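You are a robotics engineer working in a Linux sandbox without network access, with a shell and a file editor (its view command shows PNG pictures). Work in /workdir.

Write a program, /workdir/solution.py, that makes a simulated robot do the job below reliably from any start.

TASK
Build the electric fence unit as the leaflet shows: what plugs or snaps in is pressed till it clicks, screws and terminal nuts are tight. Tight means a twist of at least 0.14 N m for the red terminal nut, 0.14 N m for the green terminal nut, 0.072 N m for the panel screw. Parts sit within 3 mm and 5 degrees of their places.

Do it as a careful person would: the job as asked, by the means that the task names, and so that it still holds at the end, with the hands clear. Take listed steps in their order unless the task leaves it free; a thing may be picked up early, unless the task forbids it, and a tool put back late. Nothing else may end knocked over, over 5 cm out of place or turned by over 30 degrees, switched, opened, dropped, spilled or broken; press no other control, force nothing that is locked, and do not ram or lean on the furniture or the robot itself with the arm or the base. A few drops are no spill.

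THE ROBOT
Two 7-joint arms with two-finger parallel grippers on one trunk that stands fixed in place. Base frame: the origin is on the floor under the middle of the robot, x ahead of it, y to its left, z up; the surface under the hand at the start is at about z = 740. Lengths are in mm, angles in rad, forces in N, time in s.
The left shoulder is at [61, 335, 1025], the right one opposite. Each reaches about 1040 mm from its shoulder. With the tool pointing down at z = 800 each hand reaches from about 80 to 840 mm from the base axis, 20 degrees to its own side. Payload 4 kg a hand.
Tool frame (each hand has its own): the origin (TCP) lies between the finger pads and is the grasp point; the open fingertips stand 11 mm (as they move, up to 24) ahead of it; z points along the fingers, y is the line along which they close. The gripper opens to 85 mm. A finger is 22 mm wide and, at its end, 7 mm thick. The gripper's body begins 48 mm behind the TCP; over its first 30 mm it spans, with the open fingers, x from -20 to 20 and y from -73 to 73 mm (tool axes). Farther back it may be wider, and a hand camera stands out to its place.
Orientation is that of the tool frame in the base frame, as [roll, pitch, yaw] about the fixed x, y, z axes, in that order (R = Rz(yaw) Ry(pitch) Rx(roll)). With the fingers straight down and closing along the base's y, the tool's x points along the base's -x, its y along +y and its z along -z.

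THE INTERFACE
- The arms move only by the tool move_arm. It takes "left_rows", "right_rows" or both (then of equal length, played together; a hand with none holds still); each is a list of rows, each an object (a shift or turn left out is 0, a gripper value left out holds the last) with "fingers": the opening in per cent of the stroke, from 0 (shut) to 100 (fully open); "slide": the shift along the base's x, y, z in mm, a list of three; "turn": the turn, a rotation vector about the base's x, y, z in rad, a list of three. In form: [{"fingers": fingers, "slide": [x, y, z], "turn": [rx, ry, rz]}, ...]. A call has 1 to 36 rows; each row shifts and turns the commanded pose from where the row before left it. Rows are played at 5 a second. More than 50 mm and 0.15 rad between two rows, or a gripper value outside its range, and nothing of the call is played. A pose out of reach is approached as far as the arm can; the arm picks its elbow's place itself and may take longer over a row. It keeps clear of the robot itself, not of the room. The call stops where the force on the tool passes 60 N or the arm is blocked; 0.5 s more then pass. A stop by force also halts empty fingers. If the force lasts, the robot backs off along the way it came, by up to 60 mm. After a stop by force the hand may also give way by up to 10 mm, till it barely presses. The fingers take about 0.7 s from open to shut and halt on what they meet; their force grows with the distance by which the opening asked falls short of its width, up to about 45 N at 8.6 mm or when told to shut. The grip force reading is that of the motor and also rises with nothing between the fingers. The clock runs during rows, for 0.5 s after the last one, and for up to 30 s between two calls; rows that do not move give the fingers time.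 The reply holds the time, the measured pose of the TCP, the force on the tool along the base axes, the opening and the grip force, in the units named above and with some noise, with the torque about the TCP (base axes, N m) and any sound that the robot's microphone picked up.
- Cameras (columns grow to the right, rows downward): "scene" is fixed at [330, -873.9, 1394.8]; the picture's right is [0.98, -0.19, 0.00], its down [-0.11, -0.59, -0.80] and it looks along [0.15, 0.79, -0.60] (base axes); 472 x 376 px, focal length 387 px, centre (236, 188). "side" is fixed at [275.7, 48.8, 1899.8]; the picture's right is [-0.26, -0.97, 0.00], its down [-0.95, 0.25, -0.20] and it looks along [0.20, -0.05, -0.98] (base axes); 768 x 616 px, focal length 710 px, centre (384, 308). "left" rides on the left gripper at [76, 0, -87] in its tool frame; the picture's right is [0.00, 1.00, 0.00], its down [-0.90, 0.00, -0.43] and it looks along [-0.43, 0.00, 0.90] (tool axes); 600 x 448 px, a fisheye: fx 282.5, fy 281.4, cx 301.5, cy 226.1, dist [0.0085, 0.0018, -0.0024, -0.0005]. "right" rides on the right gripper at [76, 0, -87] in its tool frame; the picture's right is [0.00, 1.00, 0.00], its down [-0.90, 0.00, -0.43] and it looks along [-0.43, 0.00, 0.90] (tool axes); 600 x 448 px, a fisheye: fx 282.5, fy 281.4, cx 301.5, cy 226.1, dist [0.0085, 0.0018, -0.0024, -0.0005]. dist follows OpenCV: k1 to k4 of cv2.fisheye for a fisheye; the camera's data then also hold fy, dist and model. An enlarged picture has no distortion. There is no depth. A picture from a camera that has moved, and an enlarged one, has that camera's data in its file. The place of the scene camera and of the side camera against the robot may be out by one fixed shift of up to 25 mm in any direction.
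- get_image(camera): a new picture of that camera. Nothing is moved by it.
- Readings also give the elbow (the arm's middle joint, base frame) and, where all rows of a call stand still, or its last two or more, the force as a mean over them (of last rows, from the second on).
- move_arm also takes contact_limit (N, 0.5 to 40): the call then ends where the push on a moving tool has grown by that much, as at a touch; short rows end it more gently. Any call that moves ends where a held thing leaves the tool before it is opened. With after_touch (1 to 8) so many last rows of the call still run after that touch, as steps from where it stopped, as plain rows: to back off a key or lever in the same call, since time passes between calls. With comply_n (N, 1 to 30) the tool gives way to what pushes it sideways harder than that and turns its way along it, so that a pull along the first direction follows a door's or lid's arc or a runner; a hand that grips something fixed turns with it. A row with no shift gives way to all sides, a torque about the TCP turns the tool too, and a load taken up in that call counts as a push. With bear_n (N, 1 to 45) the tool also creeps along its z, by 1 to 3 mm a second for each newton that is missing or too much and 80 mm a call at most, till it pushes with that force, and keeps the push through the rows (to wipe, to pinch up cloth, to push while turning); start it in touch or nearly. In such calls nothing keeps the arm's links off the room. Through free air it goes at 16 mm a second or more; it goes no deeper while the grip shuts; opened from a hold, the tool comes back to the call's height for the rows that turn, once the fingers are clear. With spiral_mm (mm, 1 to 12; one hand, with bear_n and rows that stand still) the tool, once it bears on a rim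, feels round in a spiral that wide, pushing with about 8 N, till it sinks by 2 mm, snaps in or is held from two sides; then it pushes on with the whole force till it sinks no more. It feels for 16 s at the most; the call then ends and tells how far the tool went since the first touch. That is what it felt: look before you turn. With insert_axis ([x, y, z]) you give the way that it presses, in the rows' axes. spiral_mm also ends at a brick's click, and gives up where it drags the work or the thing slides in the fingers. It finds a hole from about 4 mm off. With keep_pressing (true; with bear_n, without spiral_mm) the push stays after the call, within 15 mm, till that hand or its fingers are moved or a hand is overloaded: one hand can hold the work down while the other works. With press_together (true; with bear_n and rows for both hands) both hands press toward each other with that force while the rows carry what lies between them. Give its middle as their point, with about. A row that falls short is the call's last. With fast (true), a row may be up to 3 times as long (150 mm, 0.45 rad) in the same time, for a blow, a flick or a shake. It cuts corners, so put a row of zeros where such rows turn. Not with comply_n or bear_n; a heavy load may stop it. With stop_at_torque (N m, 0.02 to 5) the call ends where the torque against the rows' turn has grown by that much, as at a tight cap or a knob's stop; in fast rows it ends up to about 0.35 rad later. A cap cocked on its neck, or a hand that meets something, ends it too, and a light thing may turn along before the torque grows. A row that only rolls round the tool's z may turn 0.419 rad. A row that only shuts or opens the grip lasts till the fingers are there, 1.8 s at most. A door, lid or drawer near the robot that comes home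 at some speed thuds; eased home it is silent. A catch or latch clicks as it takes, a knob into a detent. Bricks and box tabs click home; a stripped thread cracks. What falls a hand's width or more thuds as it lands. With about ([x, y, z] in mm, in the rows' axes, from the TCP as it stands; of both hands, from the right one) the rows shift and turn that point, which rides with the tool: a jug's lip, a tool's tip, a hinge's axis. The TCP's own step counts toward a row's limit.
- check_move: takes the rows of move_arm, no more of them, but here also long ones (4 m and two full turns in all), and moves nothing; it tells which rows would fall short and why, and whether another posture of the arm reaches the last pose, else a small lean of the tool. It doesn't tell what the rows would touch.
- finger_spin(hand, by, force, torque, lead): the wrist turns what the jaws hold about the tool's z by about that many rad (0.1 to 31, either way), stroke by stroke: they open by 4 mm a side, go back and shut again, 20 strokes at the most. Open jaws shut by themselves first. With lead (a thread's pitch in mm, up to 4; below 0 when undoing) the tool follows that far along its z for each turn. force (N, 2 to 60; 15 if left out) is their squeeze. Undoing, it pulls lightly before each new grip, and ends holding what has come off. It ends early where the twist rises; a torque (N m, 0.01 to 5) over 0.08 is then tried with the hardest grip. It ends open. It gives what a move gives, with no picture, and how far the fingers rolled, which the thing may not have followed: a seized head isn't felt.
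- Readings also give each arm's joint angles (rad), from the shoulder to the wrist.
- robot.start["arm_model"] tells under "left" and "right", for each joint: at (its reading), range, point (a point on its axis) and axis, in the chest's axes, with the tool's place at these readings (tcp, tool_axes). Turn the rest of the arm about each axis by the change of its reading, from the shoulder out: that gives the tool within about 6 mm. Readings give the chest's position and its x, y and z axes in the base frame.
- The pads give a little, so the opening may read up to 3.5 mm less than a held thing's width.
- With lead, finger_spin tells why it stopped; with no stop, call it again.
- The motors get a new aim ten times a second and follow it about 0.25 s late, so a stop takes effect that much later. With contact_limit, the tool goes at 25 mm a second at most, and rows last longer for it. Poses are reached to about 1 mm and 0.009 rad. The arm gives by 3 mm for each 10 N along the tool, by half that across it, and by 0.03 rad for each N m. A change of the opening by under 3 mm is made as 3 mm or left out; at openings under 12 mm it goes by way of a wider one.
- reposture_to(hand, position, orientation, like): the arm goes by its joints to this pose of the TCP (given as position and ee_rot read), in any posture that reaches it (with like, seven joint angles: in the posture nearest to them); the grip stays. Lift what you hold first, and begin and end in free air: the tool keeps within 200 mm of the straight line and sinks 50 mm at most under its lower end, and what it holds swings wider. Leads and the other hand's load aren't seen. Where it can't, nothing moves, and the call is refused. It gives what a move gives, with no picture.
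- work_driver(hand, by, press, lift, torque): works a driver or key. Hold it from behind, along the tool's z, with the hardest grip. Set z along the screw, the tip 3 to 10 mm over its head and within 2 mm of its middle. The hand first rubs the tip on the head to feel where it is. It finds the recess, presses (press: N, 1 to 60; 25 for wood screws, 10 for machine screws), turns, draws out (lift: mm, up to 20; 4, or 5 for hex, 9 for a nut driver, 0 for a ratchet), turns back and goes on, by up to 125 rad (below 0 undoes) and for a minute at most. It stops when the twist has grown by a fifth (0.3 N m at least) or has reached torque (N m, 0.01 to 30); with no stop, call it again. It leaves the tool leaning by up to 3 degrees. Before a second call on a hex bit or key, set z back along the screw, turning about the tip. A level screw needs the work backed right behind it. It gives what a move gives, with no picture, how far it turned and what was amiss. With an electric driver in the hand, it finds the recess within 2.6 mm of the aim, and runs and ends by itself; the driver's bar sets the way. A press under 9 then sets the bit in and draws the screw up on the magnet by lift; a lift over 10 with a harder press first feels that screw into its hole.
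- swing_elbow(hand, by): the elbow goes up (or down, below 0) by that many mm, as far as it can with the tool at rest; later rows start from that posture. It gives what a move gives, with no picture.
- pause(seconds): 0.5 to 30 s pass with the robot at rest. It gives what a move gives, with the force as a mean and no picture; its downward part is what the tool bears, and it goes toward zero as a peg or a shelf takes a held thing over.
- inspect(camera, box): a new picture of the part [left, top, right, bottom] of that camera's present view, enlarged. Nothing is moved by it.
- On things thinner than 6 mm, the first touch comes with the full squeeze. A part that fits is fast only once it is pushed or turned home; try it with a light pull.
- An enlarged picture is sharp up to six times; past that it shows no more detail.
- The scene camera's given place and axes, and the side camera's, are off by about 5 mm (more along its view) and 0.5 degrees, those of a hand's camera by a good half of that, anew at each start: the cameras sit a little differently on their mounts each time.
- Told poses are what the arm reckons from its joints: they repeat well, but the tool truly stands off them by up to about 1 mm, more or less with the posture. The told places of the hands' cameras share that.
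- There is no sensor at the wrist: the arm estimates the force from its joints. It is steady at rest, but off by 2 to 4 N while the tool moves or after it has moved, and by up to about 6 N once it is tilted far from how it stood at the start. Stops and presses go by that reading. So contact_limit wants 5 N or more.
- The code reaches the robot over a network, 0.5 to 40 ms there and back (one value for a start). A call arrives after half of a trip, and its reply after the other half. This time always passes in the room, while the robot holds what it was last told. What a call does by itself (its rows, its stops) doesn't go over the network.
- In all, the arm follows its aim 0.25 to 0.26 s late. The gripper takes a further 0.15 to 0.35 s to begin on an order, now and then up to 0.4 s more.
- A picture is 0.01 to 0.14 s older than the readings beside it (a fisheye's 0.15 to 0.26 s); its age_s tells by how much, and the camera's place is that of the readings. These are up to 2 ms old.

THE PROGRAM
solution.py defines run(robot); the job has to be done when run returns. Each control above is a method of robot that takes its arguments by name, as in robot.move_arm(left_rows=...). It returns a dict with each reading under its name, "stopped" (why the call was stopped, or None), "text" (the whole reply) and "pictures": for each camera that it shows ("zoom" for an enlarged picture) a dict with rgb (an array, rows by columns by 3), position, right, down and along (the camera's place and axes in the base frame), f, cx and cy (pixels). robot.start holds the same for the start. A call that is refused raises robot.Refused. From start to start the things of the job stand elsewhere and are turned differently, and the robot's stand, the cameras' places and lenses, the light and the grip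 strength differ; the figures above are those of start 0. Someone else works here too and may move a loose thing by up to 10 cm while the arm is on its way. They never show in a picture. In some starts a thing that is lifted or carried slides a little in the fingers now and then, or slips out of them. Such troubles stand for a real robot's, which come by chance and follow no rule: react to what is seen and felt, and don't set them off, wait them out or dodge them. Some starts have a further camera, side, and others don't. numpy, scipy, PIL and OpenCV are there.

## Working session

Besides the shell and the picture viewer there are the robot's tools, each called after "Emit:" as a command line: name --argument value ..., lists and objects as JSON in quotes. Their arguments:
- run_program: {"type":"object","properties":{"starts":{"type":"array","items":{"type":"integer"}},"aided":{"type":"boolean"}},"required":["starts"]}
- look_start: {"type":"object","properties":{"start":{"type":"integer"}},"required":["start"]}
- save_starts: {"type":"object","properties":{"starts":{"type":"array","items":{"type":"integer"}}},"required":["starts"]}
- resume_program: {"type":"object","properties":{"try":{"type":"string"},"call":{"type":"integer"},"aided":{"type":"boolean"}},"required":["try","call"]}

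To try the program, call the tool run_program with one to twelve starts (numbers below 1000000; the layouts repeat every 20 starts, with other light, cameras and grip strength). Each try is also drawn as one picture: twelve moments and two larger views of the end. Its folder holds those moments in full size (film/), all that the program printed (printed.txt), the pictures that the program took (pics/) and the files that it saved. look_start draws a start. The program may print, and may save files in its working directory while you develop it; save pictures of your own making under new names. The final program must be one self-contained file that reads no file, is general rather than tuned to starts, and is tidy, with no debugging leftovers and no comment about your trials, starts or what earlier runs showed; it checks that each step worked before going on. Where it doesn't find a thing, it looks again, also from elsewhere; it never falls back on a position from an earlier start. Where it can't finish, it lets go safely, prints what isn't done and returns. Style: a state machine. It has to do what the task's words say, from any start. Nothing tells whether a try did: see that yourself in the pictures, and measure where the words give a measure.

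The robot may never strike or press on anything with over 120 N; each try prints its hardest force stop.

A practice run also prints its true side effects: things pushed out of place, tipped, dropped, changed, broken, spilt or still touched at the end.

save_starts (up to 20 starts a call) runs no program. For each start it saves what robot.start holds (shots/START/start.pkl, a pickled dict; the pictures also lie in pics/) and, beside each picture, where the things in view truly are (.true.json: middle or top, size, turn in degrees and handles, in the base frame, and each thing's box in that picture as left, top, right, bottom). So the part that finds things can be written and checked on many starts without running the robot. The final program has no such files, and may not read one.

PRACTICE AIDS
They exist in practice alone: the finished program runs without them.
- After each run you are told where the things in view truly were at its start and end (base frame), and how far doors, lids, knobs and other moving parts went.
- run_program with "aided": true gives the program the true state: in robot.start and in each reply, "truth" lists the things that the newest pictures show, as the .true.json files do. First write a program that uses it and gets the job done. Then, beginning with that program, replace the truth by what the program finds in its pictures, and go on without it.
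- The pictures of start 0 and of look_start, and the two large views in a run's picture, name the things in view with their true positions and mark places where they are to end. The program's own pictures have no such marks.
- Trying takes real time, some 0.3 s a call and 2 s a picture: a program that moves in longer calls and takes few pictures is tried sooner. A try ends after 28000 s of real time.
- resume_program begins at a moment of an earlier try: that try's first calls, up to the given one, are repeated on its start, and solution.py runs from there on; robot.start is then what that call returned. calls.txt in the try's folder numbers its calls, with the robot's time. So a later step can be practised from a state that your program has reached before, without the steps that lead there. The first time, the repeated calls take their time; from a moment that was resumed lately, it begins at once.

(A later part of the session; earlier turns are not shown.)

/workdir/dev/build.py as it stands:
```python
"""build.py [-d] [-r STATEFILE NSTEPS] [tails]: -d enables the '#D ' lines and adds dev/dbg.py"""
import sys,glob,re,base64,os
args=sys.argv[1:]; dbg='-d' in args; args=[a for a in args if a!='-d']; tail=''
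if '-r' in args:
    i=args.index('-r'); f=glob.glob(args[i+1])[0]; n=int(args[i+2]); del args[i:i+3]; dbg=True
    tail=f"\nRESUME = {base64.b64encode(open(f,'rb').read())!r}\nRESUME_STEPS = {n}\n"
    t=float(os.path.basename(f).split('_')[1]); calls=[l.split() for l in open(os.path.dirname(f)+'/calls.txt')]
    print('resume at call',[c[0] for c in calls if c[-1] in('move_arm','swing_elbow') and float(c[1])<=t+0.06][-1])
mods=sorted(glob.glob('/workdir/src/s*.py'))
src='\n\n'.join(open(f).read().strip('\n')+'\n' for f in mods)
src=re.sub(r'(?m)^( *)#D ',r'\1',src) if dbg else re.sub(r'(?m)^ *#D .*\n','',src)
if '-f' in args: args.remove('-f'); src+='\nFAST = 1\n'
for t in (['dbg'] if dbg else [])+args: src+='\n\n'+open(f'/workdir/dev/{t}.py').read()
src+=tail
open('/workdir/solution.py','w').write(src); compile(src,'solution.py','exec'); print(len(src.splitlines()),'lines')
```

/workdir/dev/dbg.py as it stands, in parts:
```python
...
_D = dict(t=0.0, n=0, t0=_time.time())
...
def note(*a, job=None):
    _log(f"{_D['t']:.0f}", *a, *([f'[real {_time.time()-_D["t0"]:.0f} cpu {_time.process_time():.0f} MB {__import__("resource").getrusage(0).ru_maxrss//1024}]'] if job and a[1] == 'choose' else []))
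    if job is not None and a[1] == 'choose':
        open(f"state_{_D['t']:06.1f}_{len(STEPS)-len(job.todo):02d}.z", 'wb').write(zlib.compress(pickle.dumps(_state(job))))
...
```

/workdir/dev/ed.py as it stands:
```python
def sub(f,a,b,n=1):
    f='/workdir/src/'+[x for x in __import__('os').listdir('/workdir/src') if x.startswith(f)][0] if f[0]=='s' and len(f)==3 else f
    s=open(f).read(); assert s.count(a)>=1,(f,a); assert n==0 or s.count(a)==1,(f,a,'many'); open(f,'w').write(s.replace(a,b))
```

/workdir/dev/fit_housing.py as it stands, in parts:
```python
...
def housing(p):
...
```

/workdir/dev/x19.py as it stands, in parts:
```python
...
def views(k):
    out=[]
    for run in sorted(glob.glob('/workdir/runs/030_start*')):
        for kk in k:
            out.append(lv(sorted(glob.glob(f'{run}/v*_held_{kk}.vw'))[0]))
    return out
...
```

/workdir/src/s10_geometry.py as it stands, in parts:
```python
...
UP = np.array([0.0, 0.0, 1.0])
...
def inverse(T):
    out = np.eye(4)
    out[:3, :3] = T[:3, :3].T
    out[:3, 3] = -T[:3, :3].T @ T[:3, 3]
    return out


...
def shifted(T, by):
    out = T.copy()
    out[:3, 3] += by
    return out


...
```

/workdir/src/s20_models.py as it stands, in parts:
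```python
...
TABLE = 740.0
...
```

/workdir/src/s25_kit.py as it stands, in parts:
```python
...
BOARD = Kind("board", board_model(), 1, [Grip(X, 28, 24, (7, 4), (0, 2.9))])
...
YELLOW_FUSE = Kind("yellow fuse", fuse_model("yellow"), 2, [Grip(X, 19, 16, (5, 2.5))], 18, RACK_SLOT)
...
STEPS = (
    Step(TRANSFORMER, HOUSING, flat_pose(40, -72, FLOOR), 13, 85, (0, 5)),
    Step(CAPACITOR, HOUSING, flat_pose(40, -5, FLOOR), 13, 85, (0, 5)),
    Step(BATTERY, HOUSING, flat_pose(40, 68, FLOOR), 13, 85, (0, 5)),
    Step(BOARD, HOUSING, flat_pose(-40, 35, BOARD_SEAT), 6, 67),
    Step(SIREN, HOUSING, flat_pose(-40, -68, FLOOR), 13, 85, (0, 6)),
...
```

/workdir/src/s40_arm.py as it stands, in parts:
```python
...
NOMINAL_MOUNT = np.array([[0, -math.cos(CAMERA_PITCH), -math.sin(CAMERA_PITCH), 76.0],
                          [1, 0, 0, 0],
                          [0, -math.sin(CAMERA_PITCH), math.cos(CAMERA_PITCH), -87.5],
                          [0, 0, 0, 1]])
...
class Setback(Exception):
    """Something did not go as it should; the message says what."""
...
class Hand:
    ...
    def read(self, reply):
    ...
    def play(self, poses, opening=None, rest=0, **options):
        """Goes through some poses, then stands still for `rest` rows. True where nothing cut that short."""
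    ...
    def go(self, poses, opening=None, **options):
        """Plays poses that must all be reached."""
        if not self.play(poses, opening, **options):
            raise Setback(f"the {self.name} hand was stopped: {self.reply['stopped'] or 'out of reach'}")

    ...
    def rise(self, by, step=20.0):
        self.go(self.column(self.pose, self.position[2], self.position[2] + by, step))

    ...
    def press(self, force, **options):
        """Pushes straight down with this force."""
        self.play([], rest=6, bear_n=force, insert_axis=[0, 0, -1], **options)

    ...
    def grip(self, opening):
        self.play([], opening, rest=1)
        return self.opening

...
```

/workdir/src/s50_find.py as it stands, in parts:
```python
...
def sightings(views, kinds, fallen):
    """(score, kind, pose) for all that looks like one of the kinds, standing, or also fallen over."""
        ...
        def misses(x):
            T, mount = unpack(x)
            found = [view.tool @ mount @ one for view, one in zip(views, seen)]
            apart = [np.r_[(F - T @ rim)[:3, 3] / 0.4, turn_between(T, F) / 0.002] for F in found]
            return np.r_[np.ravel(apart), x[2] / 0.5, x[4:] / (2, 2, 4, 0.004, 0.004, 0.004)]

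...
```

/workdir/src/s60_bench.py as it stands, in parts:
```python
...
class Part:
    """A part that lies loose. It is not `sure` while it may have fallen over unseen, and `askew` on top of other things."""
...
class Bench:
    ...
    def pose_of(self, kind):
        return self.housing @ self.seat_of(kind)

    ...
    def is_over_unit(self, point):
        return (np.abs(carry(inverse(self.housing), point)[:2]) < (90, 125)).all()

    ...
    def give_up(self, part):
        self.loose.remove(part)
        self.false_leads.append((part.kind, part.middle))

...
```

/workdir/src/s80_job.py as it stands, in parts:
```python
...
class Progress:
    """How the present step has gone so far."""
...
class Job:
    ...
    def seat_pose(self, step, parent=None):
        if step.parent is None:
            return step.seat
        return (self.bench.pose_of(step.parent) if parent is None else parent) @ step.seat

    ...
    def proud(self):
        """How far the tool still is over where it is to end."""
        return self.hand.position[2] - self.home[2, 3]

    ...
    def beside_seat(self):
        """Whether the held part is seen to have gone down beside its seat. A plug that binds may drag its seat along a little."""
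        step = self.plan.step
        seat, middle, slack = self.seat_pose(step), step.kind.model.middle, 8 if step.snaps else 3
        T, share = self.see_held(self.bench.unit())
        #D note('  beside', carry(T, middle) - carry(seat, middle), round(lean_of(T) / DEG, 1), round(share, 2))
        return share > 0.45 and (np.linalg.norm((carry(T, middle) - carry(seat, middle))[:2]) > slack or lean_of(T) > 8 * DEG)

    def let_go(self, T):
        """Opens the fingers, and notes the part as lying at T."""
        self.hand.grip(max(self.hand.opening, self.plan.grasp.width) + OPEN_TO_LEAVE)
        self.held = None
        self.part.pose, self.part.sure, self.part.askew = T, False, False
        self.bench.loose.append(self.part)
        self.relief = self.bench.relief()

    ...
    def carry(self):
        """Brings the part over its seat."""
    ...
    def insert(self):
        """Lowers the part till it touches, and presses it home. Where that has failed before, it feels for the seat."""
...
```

```bash
cd /workdir/dev; cat > e1.py <<'EOF'
from ed import sub
sub('s40','''    def spin(self, **options):''','''    def ease(self):
        """Takes the strain off after a hard push, so that the hand does not spring aside as it lets go."""
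        self.press(4, comply_n=2)

    def spin(self, **options):''')
sub('s80','''        if not (step.snaps and hand.latched) and (self.proud() > 3 or (step.snaps or progress.alignments > 1) and self.beside_seat()):
            return self.withdraw
''','''        strained = step.snaps or progress.alignments > 1
        if strained:
            hand.ease()
            #D note('  eased', round(self.proud(), 1), hand.latched, hand.position - self.home[:3, 3])
        if not (step.snaps and hand.latched) and (self.proud() > 3 or strained and self.beside_seat()):
            return self.withdraw
''')
sub('s80','''        proud = self.proud()
        hand.rise(30, 10)
''','''        proud = self.proud()
        hand.ease()
        hand.rise(30, 10)
''')
sub('s80','''        """Looks for a lost part round the place where it was last seen."""
        place = np.array([*self.progress.misses[0][:2], TABLE])
''','''        """Looks for a lost part round the place where it was last seen. One that was lost over its seat may lie in it."""
        kind, place = self.part.kind, np.array([*self.progress.misses[0][:2], TABLE])
        seat = shifted(self.seat_pose(self.todo[0]), 3 * UP)
        middle = carry(seat, kind.model.middle)
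        hunches = [(0.4, kind, seat)] if np.linalg.norm((middle - place)[:2]) < 40 and not self.bench.in_vain(kind, middle) else []
''')
sub('s80','''        self.bench.find_parts(views, [step.kind for step in self.todo if step.kind is self.part.kind], True, place)
''','''        self.bench.find_parts(views, [step.kind for step in self.todo if step.kind is kind], True, place, hunches)
''')
sub('s80','''        hand, part = self.hand, self.part
        if any(hand.mount is NOMINAL_MOUNT''','''        hand, part, carried = self.hand, self.part, self.held is not None
        if any(hand.mount is NOMINAL_MOUNT''')
sub('s80','''        if self.held is not None and hand.opening > 2:
            return self.put_back
        if self.held is not None:
            self.let_go(hand.pose @ self.held)
        elif''','''        if carried and hand.opening > 2:
            return self.put_back
        if carried:
            self.let_go(hand.pose @ self.held)
        elif''')
sub('s80','''        self.bench.give_up(part)
''','''        self.bench.loose.remove(part)
        if not carried:
            self.bench.false_leads.append((part.kind, part.middle))
''')
sub('s60','''    def give_up(self, part):
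        self.loose.remove(part)
        self.false_leads.append((part.kind, part.middle))

    def find_parts(self, views, wanted, fallen, lost_at=None):
        """Adds the missing parts that show in the views. `wanted` lists a kind for each part that is yet to be fitted.
        Of several sightings it takes those that are clear, have not proved false, and lie near where the part was lost."""
''','''    def note_unseated(self, kind, T):
        """Counts a fitted part as loose again, lying at T."""
        self.fitted = [(other, seat) for other, seat in self.fitted if other is not kind]
        self.loose.append(Part(kind, T, False))

    def in_vain(self, kind, point):
        """How often a kind has been sought in vain about a point."""
        return sum(other is kind and np.linalg.norm(place - point) < 15 for other, place in self.false_leads)

    def find_parts(self, views, wanted, fallen, lost_at=None, hunches=()):
        """Adds the missing parts that show in the views. `wanted` lists a kind for each part that is yet to be fitted.
        Of the sightings and hunches it takes those that are clear, have not proved false, and lie near where the part was lost."""
''')
sub('s60','''            in_vain = sum(kind is part.kind and np.linalg.norm(place - part.middle) < 15 for kind, place in self.false_leads)
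            return score - 0.3 * in_vain - (0 if lost_at is None else np.linalg.norm((part.middle - lost_at)[:2]) / 1000)
''','''            away = 0 if lost_at is None else np.linalg.norm((part.middle - lost_at)[:2])
            return score - 0.3 * self.in_vain(part.kind, part.middle) - away / 1000
''')
sub('s60','''        found = sightings(views, kinds, fallen)
''','''        found = [*hunches, *sightings(views, kinds, fallen)]
''')
sub('s80','''                self.todo.pop(0)
                self.progress = Progress()
                return self.choose
''','''                self.todo.pop(0)
                self.progress = Progress()
                if step.parent is BOARD and parent[2, 3] > self.bench.pose_of(BOARD)[2, 3] + 1.5:
                    print("The board no longer sits on its posts.")
                    self.bench.note_unseated(BOARD, parent)
                    self.todo.insert(0, next(other for other in STEPS if other.kind is BOARD))
                return self.choose
''')
EOF
python3 e1.py; cd ..; ls runs/032_start148/state*; dev/lg 032_start148 520 800 | cut -c1-200 | head -120
```

```text
runs/032_start148/state_0099.8_00.z
runs/032_start148/state_0161.2_01.z
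runs/032_start148/state_0259.8_02.z
runs/032_start148/state_0296.5_03.z
runs/032_start148/state_0333.8_04.z
runs/032_start148/state_0373.5_05.z
runs/032_start148/state_0473.0_06.z
runs/032_start148/state_0527.9_07.z
runs/032_start148/state_0603.6_08.z
runs/032_start148/state_0662.3_09.z
runs/032_start148/state_1073.7_10.z
runs/032_start148/state_1466.7_11.z
runs/032_start148/state_1553.1_12.z
runs/032_start148/state_1602.0_13.z
runs/032_start148/state_1642.1_14.z
runs/032_start148/state_1682.4_15.z
runs/032_start148/state_1714.9_16.z
runs/032_start148/state_1752.7_17.z
runs/032_start148/state_1798.5_18.z
runs/032_start148/state_2057.8_19.z
runs/032_start148/state_2311.4_20.z
521   touch 6.4 False
523   pressed 0 -0.5 True [ 0.68  0.02 -0.51]
523 == release red fuse
526 == secure red fuse
526 == verify red fuse
528   parent [ 0.01  0.1  -0.77] 0.12 0.89
528   verify red fuse [ 0.44 -1.04  0.  ] [-0.44 -0.03 -0.28] 0.78
528 == choose yellow fuse [real 889 cpu 74 MB 504]
528 == sight yellow fuse
536   sight [ 0.52 -0.22  0.41] -0.0 lean 0 0.94
536 == prepare yellow fuse
536   holds 100 74 74
540   plan left direct  cost 1.7 grasp 0.0 19 lean [0.24 0.03 0.  ] [0. 0. 0.]
540 == approach yellow fuse
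544   hidden 0.41
551 == take yellow fuse
554 == carry yellow fuse
560 == align yellow fuse
560   in hand [-0.16 -1.04 -0.06] raw 0.7 [-0.12  0.41  0.18] 0.99 0.99
560   parent [-0.19  0.2  -0.58] 0.12 0.95
564 == insert yellow fuse
567   touch 6.5 False
569   pressed 0 5.5 False [ 0.85 -0.48  5.51]
569 == withdraw yellow fuse
570 == align yellow fuse
571   in hand [ 0.04 -0.06  0.06] raw 0.2 [ 0.18  0.27 -0.02] 0.95 0.95
571   parent [ 0.22  0.06 -0.89] -0.07 0.93
573 == insert yellow fuse
576   touch 7.1 False
577   pressed 0 5.8 False [ 0.22 -0.23  5.85]
596   pressed 2.5 2.7 False [-1.88  0.77  2.75]
598   pressed 28 -3.3 True [-1.88 -1.83 -3.25]
598 == release yellow fuse
601 == secure yellow fuse
601 == verify yellow fuse
604   parent [-2.77 -0.39  3.32] -1.52 0.75
604   verify yellow fuse [-0.86  0.62  0.  ] [-0.19 -0.3   0.61] 0.86
604 == choose panel [real 1047 cpu 77 MB 504]
604 == sight panel
608   sight [-0.18  0.18  0.16] -0.0 lean 0 0.8
608 == prepare panel
608   holds 64 52 42
608   plan left direct  cost 1.5 grasp 0.0 16 lean [-0.    0.31  0.  ] [ 0. -0.  0.]
608 == approach panel
618   hover [ 0.45  0.34 -0.01] 0.0 0.71
624 == take panel
627 == carry panel
635 == align panel
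636   in hand [-0.08  0.   -0.1 ] raw -0.1 [0.03 0.14 0.05] 0.93 0.91
636 == insert panel
639   touch 14.8 False
640   pressed 0 13.6 False [-0.65 -0.22 13.59]
640 == withdraw panel
642 == align panel
642   in hand [ 0.72 -0.01  0.13] raw 0.1 [ 0.03 -0.88  0.06] 0.88 0.91
645 == insert panel
648   touch 15.1 False
649   pressed 0 15.0 False [ 0.74 -0.64 15.01]
656   pressed 2.5 -0.6 False [ 2.14  0.66 -0.59]
657   in hand [-0.6   0.07 -1.8 ] raw -1.8 [0.22 0.34 0.05] 0.69 0.68
657   beside [ 2.46  0.37 -2.38] 1.3 0.69
657 == release panel
660 == secure panel
660 == verify panel
662   verify panel [ 2.12  0.33 -0.71] [0.02 0.18 1.62] 0.88
662 == choose screw [real 1149 cpu 79 MB 504]
662 == sight screw
665   sight [-0.3  -1.24  0.03] 0.0 lean 0 0.84
665 == prepare screw
665   holds 14 33 6
670   plan right direct  cost 10.2 grasp 0.0 9 lean [28.97 -7.77  0.  ] [ 20.64 -21.77   0.  ]
670 == approach screw
675   hover [0.47 1.67 0.06] 0.0 0.83
680 == take screw
683 == carry screw
689 == align screw
690   in hand [ 0.27  0.36 -0.01] raw 0.8 [ 0.25 -0.27  0.08] 0.93 0.89
690   parent [2.86 1.93 0.22] -0.12 0.96
695 == insert screw
697   touch -0.3 True
697 == release screw
699 == secure screw
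699 == tighten screw
708   parent [ 0.07 -1.33  0.11] 0.14 0.9
708 == straddle screw
714   panel felt 1.9
717 == turn screw
779   spin 0.105 15.708 15.7 over home 4.3 None
786 == straddle screw
793   panel felt 1.7
795 == turn screw
```

```bash
cd /workdir/dev; cat > e2.py <<'EOF'
from ed import sub
sub('s60','''    def note_unseated(self, kind, T):
        """Counts a fitted part as loose again, lying at T."""
        self.fitted = [(other, seat) for other, seat in self.fitted if other is not kind]
        self.loose.append(Part(kind, T, False))
''','''    def note_unseated(self, part):
        """Counts a part that has been fitted as loose again."""
        self.fitted = [(kind, seat) for kind, seat in self.fitted if kind is not part.kind]
        self.loose.append(part)
''')
sub('s80','''                if step.parent is BOARD and parent[2, 3] > self.bench.pose_of(BOARD)[2, 3] + 1.5:
                    print("The board no longer sits on its posts.")
                    self.bench.note_unseated(BOARD, parent)
                    self.todo.insert(0, next(other for other in STEPS if other.kind is BOARD))
                return self.choose
''','''                return self.recheck if step.parent is BOARD and parent[2, 3] > self.bench.pose_of(BOARD)[2, 3] + 1.5 else self.choose
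''')
sub('s80','''    # When things go wrong

''','''    # When things go wrong

    def recheck(self):
        """Takes up the board's step again, as the work on its sockets seems to have lifted it off its posts."""
        self.part = Part(BOARD, self.bench.pose_of(BOARD), True)
        self.bench.note_unseated(self.part)
        self.todo.insert(0, next(step for step in STEPS if step.kind is BOARD))
        return self.verify

''')
EOF
python3 e2.py
cat > z1.py <<'EOF'
_choose = Job.choose
def choose(self):
    if not _D.get('once'):
        _D['once'] = 1
        h = self.hand; h.grip(24); h.rise(40, 12)
        step = STEPS[7]; T = self.bench.pose_of(YELLOW_FUSE)
        self.bench.fitted = self.bench.fitted[:-1]
        self.part = Part(YELLOW_FUSE, T, False); self.bench.loose.append(self.part)
        self.todo.insert(0, step); self.progress.fast = self.progress.in_seat = True
        return self.verify
    return _choose(self)
Job.choose = choose
EOF
cd ..; python3 dev/build.py -r 'runs/032_start148/state_*_08.z' 0 z1; sed -n 358,366p runs/032_start148/calls.txt
```

```text
resume at call 366
2497 lines
358 575.6 s move_arm
359 577.3 s move_arm
360 594.1 s move_arm
361 596.0 s move_arm
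362 597.8 s move_arm
363 599.7 s move_arm
364 601.1 s move_arm
365 602.0 s move_arm
366 603.6 s move_arm
```

Emit:
resume_program --try "032_start148" --call 362

```text
start 148: the program ran to its end; ended at 882 s after 147 calls; force stops 0; side effects: none; picture: runs/036_start148/film.png
truly, at the start (base frame, mm): battery pack middle [502.0, 320.0, 767.0], turned -7.0 degrees; pulse capacitor middle [546.0, -334.0, 764.0], turned 179.0 degrees; pulse transformer middle [661.0, -205.0, 766.0], turned -150.0 degrees; round siren middle [784.0, -280.0, 758.0], turned 40.0 degrees; control board middle [514.0, 499.0, 756.0], turned -46.0 degrees; fence unit panel middle [701.0, 379.0, 766.0], turned 102.0 degrees; plug-in relay middle [793.0, -135.0, 754.0], turned 137.0 degrees; red fuse middle [515.0, -125.0, 759.0], turned -90.0 degrees; yellow fuse middle [515.0, -165.0, 759.0], turned -90.0 degrees; panel screw middle [630.0, -314.0, 748.0], turned -129.0 degrees; rocker switch middle [886.0, -365.0, 752.0], turned 158.0 degrees; rocker switch middle [593.0, -283.0, 752.0], turned -47.0 degrees; rocker switch middle [643.0, -81.0, 752.0], turned -96.0 degrees; rocker switch middle [683.0, -126.0, 752.0], turned 167.0 degrees; voltage display middle [589.0, -79.0, 750.0], turned -83.0 degrees; pulse lamp middle [651.0, -278.0, 752.0], turned -178.0 degrees
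truly, at the end (base frame, mm): battery pack middle [731.0, 168.0, 777.0], turned -90.0 degrees; pulse capacitor middle [731.0, 95.0, 774.0], turned 90.0 degrees; pulse transformer middle [731.0, 29.0, 776.0], turned -90.0 degrees; round siren middle [651.0, 33.0, 768.0], turned 24.0 degrees; control board middle [651.0, 137.0, 784.0], turned -90.0 degrees; fence unit panel middle [701.0, 379.0, 766.0], turned 102.0 degrees; plug-in relay middle [651.0, 170.0, 786.0], turned 90.0 degrees; red fuse middle [651.0, 115.0, 782.0], turned -90.0 degrees; yellow fuse middle [650.0, 94.0, 782.0], turned -89.0 degrees; panel screw middle [630.0, -314.0, 748.0], turned -129.0 degrees; panel screw middle [791.0, -60.0, 748.0], turned -46.0 degrees; rocker switch middle [886.0, -365.0, 752.0], turned 158.0 degrees; rocker switch middle [593.0, -283.0, 752.0], turned -47.0 degrees; rocker switch middle [643.0, -81.0, 752.0], turned -96.0 degrees; rocker switch middle [683.0, -126.0, 752.0], turned 167.0 degrees; voltage display middle [589.0, -79.0, 750.0], turned -83.0 degrees
approach: the board is no longer where it was
sight: the board is not where it was thought to be
sight: the board is not where it was thought to be
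The fence unit is built.
```

```bash
cd /workdir; dev/lg 036_start148 0 2000 | cut -c1-200 | head -120; ls runs/036_start148
```

```text
598 == choose  [real 6 cpu 1 MB 125]
602 == verify yellow fuse
604   parent [0.05 0.51 2.56] -1.72 0.76
604   verify yellow fuse [-0.73  0.98  0.  ] [ 0.03 -0.13 -0.86] 0.71
604 == recheck
604 == verify board
606   parent [ 3.19  0.37 -0.62] 0.06 0.84
606   verify board [-2.48  0.17  2.32] [-2.63 -0.73 -1.9 ] 0.88
610   parent [ 0.31  0.2  -0.36] 0.07 0.97
610   verify board [-3.54 -1.75  0.58] [-0.25 -0.29 -3.04] 0.51
614   parent [-0.07  0.08 -0.54] 0.16 0.89
614   verify board [-2.7   0.13  2.65] [-2.06 -0.48 -2.13] 0.77
614 == prepare board
614   holds 84 76 76
614   plan left direct  cost 1.2 grasp 0.0 28 lean [-2.1  -0.45  0.  ] [0. 0. 0.]
614 == approach board
617   hover [ 0.11 -0.21  0.06] 0.2 0.15
617 SETBACK the board is no longer where it was
617 == recover board
620 == search board
628 sighting board [759.64 174.1  822.42] 0 0.49 doubt 0.0 promise 0.37
628 stock board [759.64 174.1  806.67] 0 0 0.49
628 sighting board [641.27 127.7  789.5 ] 0 0.66 doubt 0.0 promise 0.35
628 sighting board [621.82  15.73 776.33] 0 0.45 doubt 0.0 promise 0.33
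628 sighting board [753.38  55.58 782.92] 0 0.43 doubt 0.0 promise 0.3
628 sighting board [707.46  -3.79 815.83] 0 0.4 doubt 0.0 promise 0.25
628 == choose board [real 55 cpu 5 MB 229]
628 == sight board
641     askew 14:2.3/0.06 12:1.9/0.04 13:1.6/0.06 15:1.6/0.04 14:1.5/0.03 22:1.4/0.05
641   made out askew 0.16
641   sight [-0.27  0.73 -2.59] 86.4 lean 14 0.16
641 SETBACK the board is not where it was thought to be
641 == recover board
674 == search board
683 sighting board [628.4   15.74 782.92] 0 0.48 doubt 0.0 promise 0.35
683 stock board [628.4   15.74 767.17] 0 0 0.48
683 sighting board [641.27 127.7  789.5 ] 0 0.66 doubt 0.0 promise 0.35
683 sighting board [694.27   2.76 829.  ] 0 0.46 doubt 0.0 promise 0.32
683 sighting board [753.36  62.17 789.5 ] 0 0.45 doubt 0.0 promise 0.32
683 sighting board [759.62 180.68 815.83] 0 0.5 doubt 0.0 promise 0.08
683 == choose board [real 136 cpu 42 MB 298]
683 == sight board
694     askew 5:1.1/0.04 16:0.8/0.03 14:0.5/0.02 18:0.4/0.01 19:0.3/0.01 20:0.3/0.01
694   made out askew 0.14
694   sight [-10.72  30.63  -6.31] -137.6 lean 5 0.14
694 SETBACK the board is not where it was thought to be
694 == recover board
718 == search board
725 sighting board [641.27 127.7  789.5 ] 0 0.66 doubt 0.0 promise 0.35
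725 stock board [641.27 127.7  773.75] 0 0 0.66
725 sighting board [753.36  62.17 789.5 ] 0 0.46 doubt 0.0 promise 0.33
725 sighting board [714.04  -3.77 796.08] 0 0.41 doubt 0.0 promise 0.26
725 sighting board [759.62 180.68 822.42] 0 0.49 doubt 0.0 promise 0.07
725 sighting board [621.82  15.73 776.33] 0 0.47 doubt 0.0 promise 0.05
725 == choose board [real 192 cpu 66 MB 298]
725 == sight board
738     askew 3:17.7/0.52 11:7.4/0.22 15:5.7/0.16 1:3.4/0.10 12:3.0/0.09 12:2.3/0.07
738   made out askew 0.62
738   sight [ 6.72  7.02 -2.72] -1.8 lean 3 0.62
738 == secure board
738 == verify board
770   parent [ 0.04  0.49 -0.15] 0.16 0.94
770   verify board [-2.22 -0.68  3.06] [-2.69 -0.64 -1.96] 0.86
772   parent [ 0.29 -0.44  0.16] 0.18 0.95
772   verify board [-4.2  -1.73  0.3 ] [-0.33 -0.22 -3.  ] 0.52
776   parent [-0.26 -0.24 -0.52] 0.12 0.89
776   verify board [-2.71  0.14  2.51] [-2.23 -0.47 -2.09] 0.75
776 == prepare board
776   holds 62 76 58
776   plan left direct  cost 1.2 grasp 0.0 28 lean [-2.27 -0.44  0.  ] [0. 0. 0.]
776 == approach board
778   hidden 0.82
783 == take board
786 == carry board
789 == align board
789   in hand [-0.11  0.15  0.1 ] raw 0.2 [-1.48 -0.11  0.16] 0.72 0.72
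789   parent [-0.21 -2.4  -0.22] 0.09 0.71
791 == insert board
796   touch 5.2 False
798   pressed 0 5.4 False [ 0.81 -0.42  5.44]
798 == withdraw board
800 == align board
800   in hand [-0.01 -0.04  0.05] raw 0.1 [-0.02 -0.1  -0.04] 0.73 0.73
800   parent [ 0.09 -0.55 -0.38] 0.1 0.76
800 == insert board
805   touch 5.8 False
807   pressed 0 5.5 False [ 0.37 -0.4   5.55]
825   pressed 2.5 -5.8 False [ 1.47 -1.8  -5.75]
827   eased -5.4 False [-0.73 -2.2  -5.35]
828   in hand [-0.03 -0.77  1.68] raw 1.8 [-10.1   -1.02  -0.09] 0.46 0.91
828   beside [ 0.32 -3.34 -4.08] 11.6 0.91
828 == withdraw board
831 == align board
832   in hand [ 0.01 -0.03  0.1 ] raw 0.1 [ 0.04  0.09 -0.03] 0.74 0.62
832   parent [-0.26  2.06 -0.45] 0.09 0.75
837 == insert board
841   touch 6.0 False
843   pressed 0 6.0 False [0.41 0.26 5.97]
849   pressed 2.5 -0.4 False [ 0.41  3.16 -0.43]
850   eased -0.4 False [-0.09  3.46 -0.43]
851   in hand [-0.02 -0.04  0.05] raw 0.0 [ 0.28  0.26 -0.01] 0.88 0.88
851   beside [ 0.1   3.27 -0.82] 0.0 0.88
851 == withdraw board
854 == align board
855   in hand [ 0.02  0.05 -0.05] raw -0.1 [-0.04  0.15  0.01] 0.78 0.78
855   parent [ 0.18  0.47 -0.28] 0.09 0.73
858 == insert board
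862   touch 6.1 False
864   pressed 0 5.9 False [ 0.59 -0.72  5.9 ]
871   pressed 2.5 -0.6 False [ 0.59  2.58 -0.6 ]
872   eased -0.6 False [-0.01  2.58 -0.6 ]
873   in hand [ 0.02 -0.05  0.09] raw 0.1 [0.18 0.05 0.  ] 0.89 0.89
873   beside [-0.04  2.45 -0.79] 0.2 0.89
873 == release board
876 == secure board
876 == verify board
878   parent [ 0.45  1.86 -0.25] 0.05 0.82
878   verify board [-0.36  0.51 -0.82] [0.15 0.02 0.04] 0.83
878 == choose  [real 423 cpu 104 MB 298]
878 == stop
calls.txt
film
film.png
log.txt
pics
printed.txt
solution.py
state_0597.8_20.z
state_0627.6_19.z
state_0683.4_19.z
state_0724.6_19.z
state_0877.6_20.z
v001_parent_yellowfuse.vw
v002_parent_yellowfuse.vw
v003_verify_yellowfuse.vw
v004_parent_board.vw
v005_parent_board.vw
v006_verify_board.vw
v007_parent_board.vw
v008_parent_board.vw
v009_verify_board.vw
v010_parent_board.vw
v011_parent_board.vw
v012_verify_board.vw
v013_hover_board.vw
v014_search_board.vw
v015_search_board.vw
v016_search_board.vw
v017_search_board.vw
v018_slant_board.vw
v019_slant_board.vw
v020_slant_board.vw
v021_sight_board.vw
v022_search_board.vw
v023_search_board.vw
v024_search_board.vw
v025_search_board.vw
v026_slant_board.vw
v027_slant_board.vw
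v028_slant_board.vw
v029_sight_board.vw
v030_search_board.vw
v031_search_board.vw
v032_search_board.vw
v033_search_board.vw
v034_slant_board.vw
v035_slant_board.vw
v036_slant_board.vw
v037_sight_board.vw
v038_parent_board.vw
v039_parent_board.vw
v040_verify_board.vw
v041_parent_board.vw
v042_parent_board.vw
v043_verify_board.vw
v044_parent_board.vw
v045_parent_board.vw
v046_verify_board.vw
v047_hidden_board.vw
v048_held_board.vw
v049_parent_board.vw
v050_parent_board.vw
v051_held_board.vw
v052_parent_board.vw
v053_parent_board.vw
v054_held_board.vw
v055_held_board.vw
v056_parent_board.vw
v057_parent_board.vw
v058_held_board.vw
v059_held_board.vw
v060_parent_board.vw
v061_parent_board.vw
v062_held_board.vw
v063_parent_board.vw
v064_parent_board.vw
v065_verify_board.vw
```

```bash
cd /workdir/dev; cat sv.py; OMP_NUM_THREADS=1 python3 sv.py 036_start148 2 750 49 56 60 63; cd ..; grep -h -A3 "== align board" runs/03[0-2]_start*/log.txt | grep parent | cut -c1-100
```

```text
"""sv.py RUNDIR cols size n1 n2 ... [-n] : montage of debug views"""
from dv import *
a=[x for x in sys.argv[1:] if x!='-n']
show([f'{a[0]}/v{int(n):03d}_*' for n in a[3:]],int(a[1]),int(a[2]),'-n' not in sys.argv)
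242   parent [-0.01  0.51 -0.14] 0.02 0.77
298   parent [-0.05  0.53 -0.68] -0.07 0.79
250   parent [-0.26 -0.01 -0.21] 0.05 0.76
254   parent [-0.41  0.42  0.22] 0.17 0.74
296   parent [-0.38  0.7  -0.19] 0.4 0.81
290   parent [ 0.03  0.58 -0.15] 0.29 0.78
252   parent [-0.12  0.58 -0.68] 0.18 0.78
246   parent [-0.04  0.34 -0.06] 0.08 0.76
248   parent [-0.83  0.42  0.3 ] -0.0 0.74
253   parent [-0.16 -0.21 -0.2 ] -0.19 0.74
285   parent [-0.22 -0.48 -0.4 ] -0.06 0.79
303   parent [-0.22 -0.26 -0.01] -0.02 0.79
280   parent [-0.26  0.01  0.07] -0.17 0.76
247   parent [0.13 0.94 0.04] 0.28 0.83
262   parent [ 0.2   0.51 -0.52] 0.2 0.85
270   parent [-0.47  0.49  0.11] -0.14 0.78
258   parent [-0.24  0.32 -0.35] -0.07 0.78
519   parent [0.02 0.01 0.12] 0.15 0.86
262   parent [-0.33  0.04 -0.14] 0.2 0.81
264   parent [-0.15  0.11 -0.11] -0.2 0.8
256   parent [-0.04  0.24 -0.33] 0.11 0.81
313   parent [-0.02  0.   -0.11] -0.02 0.82
307   parent [-0.22 -0.1  -0.1 ] -0.2 0.82
260   parent [-0.09  0.75  0.09] 0.19 0.73
262   parent [ 0.18  0.51 -0.28] 0.21 0.79
317   parent [-0.18  0.29 -0.38] 0.08 0.8
258   parent [-0.51  0.26 -0.08] 0.18 0.77
286   parent [-0.01 -0.11 -0.  ] -0.14 0.74
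305   parent [-0.66  0.8  -0.2 ] 0.06 0.83
306   parent [-0.02  0.55 -0.26] -0.02 0.78
```

View /workdir/pics/m.png

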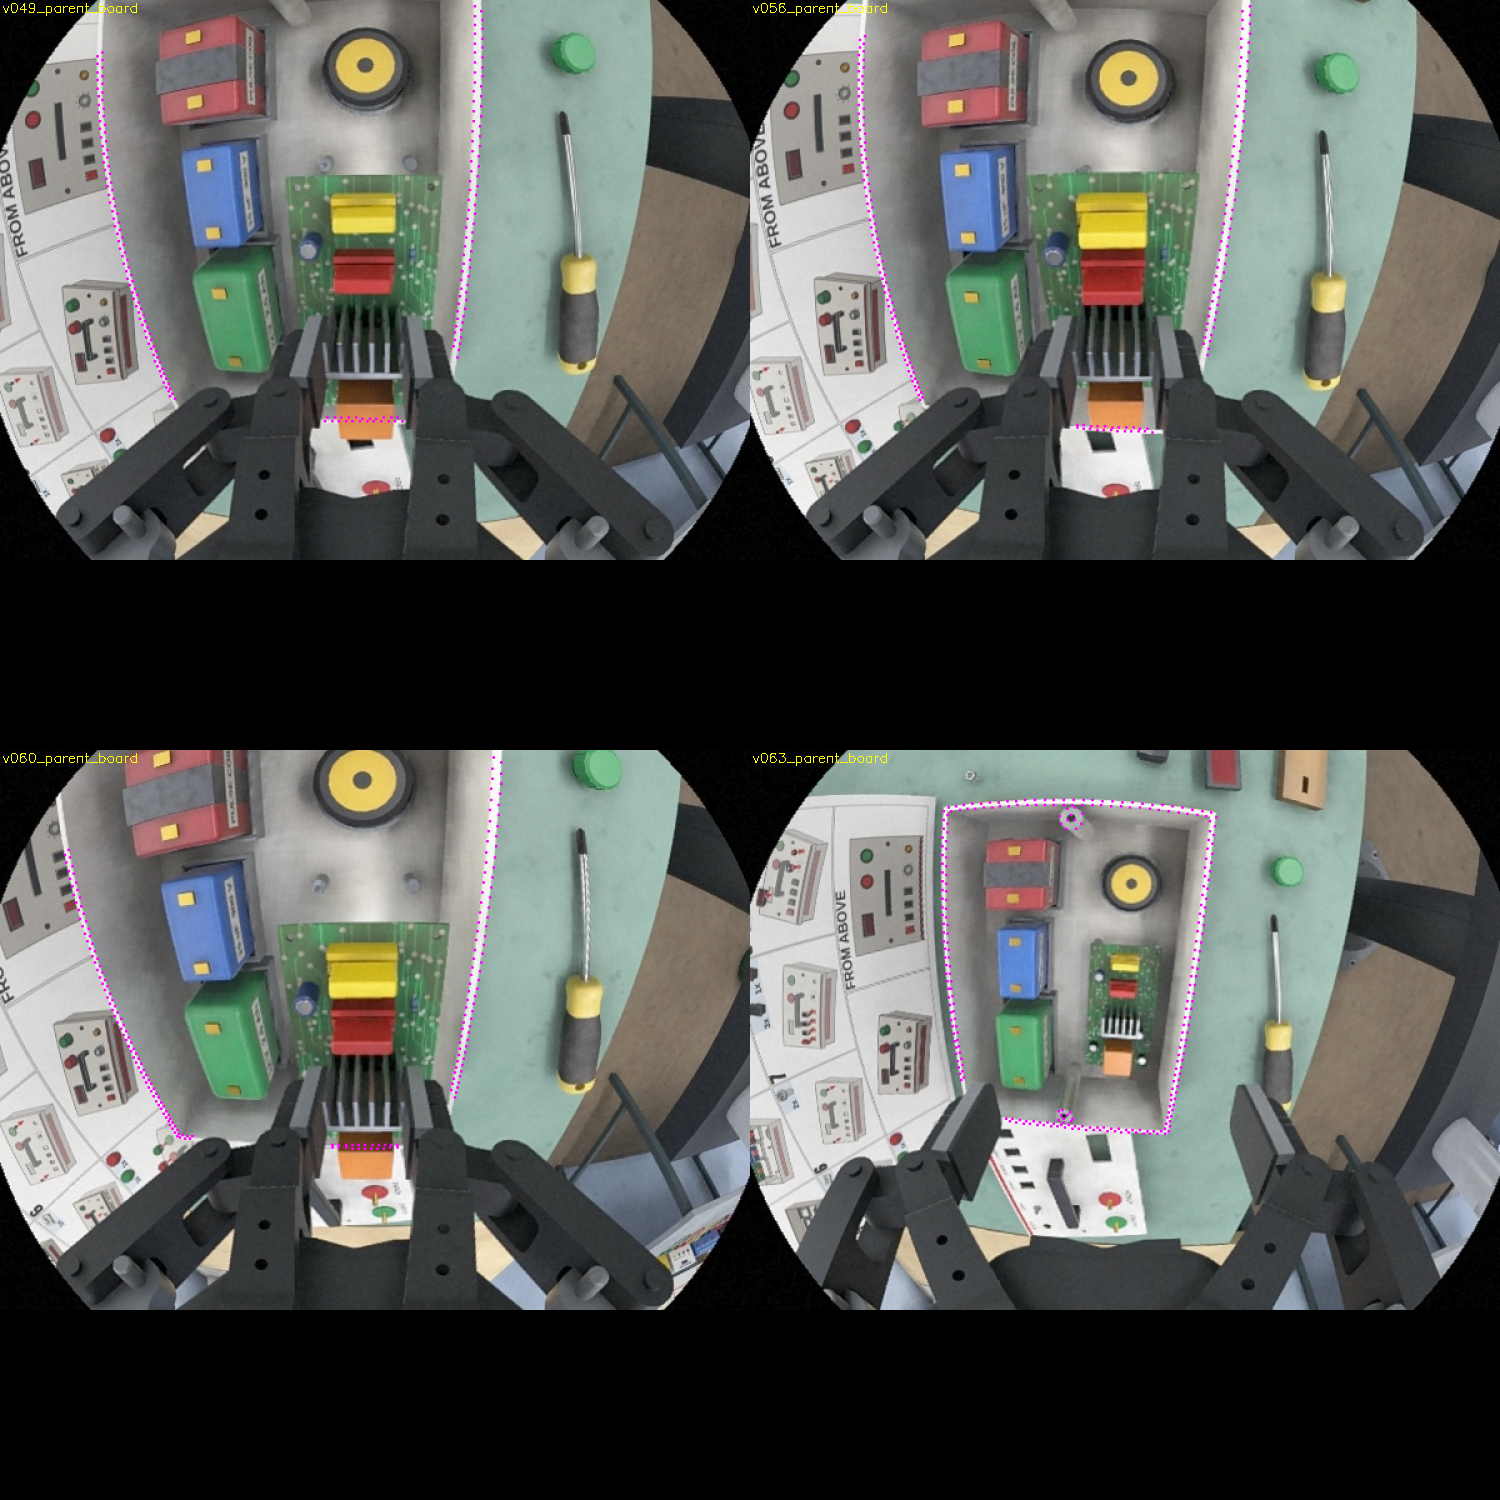

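```bash
cd /workdir/dev; cat > e3.py <<'EOF'
from ed import sub
sub('s80','''        if shown > 0.5 and not part.askew:
''','''        if shown > 0.5 and not (part.askew or self.bench.is_over_unit(part.middle)):
''')
EOF
python3 e3.py
cat > drops2.py <<'EOF'
# deliberate drops, closed loop, to practise the recovery
P_DROP = 0.42
LIMIT = 2500
MOST_SETBACKS = 8
_X = dict(rng=None, plan={})
_choose, _carry, _insert = Job.choose, Job.carry, Job.insert
def choose(self):
    if _X['rng'] is None:
        _X['rng'] = rng = np.random.default_rng(int(abs(self.bench.housing[0, 3] * 100000)))
        for s in STEPS:
            if rng.random() < P_DROP: _X['plan'][s] = rng.choice(['lift', 'way', 'way', 'way', 'hover', 'descent'])
        note('DROPS', [(s.kind.name, str(m)) for s, m in _X['plan'].items()])
    if _D['t'] > LIMIT: _X['plan'] = {}
    return _choose(self)
def _drop(job, poses, i, how):
    hand = job.hand; _X['plan'].pop(job.todo[0])
    rows = hand.rows(poses[:i + 1]); rows[max(len(rows) - 3, 0)]['fingers'] = float(min(100, (hand.opening + 12) / 0.85))
    hand.read(job.robot.move_arm(**{hand.name + '_rows': rows})); hand.play([], rest=3); hand.grip(0)
    note('DROP', job.part.kind.name, how, carry(inverse(job.bench.housing), carry(hand.pose @ job.held, job.part.kind.model.middle)))
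    raise Setback('dropped')
def carry_(self):
    hand, rng = self.hand, _X['rng']; how = _X['plan'].get(self.todo[0])
    if how is None or how == 'descent': return _carry(self)
    if how == 'lift': _drop(self, [shifted(hand.pose, rng.uniform(2, 30) * UP)], 0, how)
    go = hand.go
    def go2(poses, opening=None, **o):
        if 'rest' in o and how == 'way': _drop(self, poses, int(rng.integers(len(poses))), how)
        return go(poses, opening, **o)
    hand.go = go2
    try: state = _carry(self)
    finally: del hand.go
    _drop(self, [shifted(hand.pose, (*rng.normal(0, 1.5, 2), 0))], 0, how)
def insert(self):
    hand, rng, step = self.hand, _X['rng'], self.plan.step
    if _X['plan'].get(self.todo[0]) == 'descent':
        room = max(self.proud() - (step.entry - self.offset[2, 3]) - 4, 1)
        _drop(self, [shifted(hand.pose, (*rng.normal(0, 1.5, 2), -rng.uniform(0, room)))], 0, 'descent')
    return _insert(self)
carry_.__name__ = 'carry'
Job.choose, Job.carry, Job.insert = choose, carry_, insert
EOF
cd ..; python3 dev/build.py -d -f drops2
```

```text
2524 lines
```

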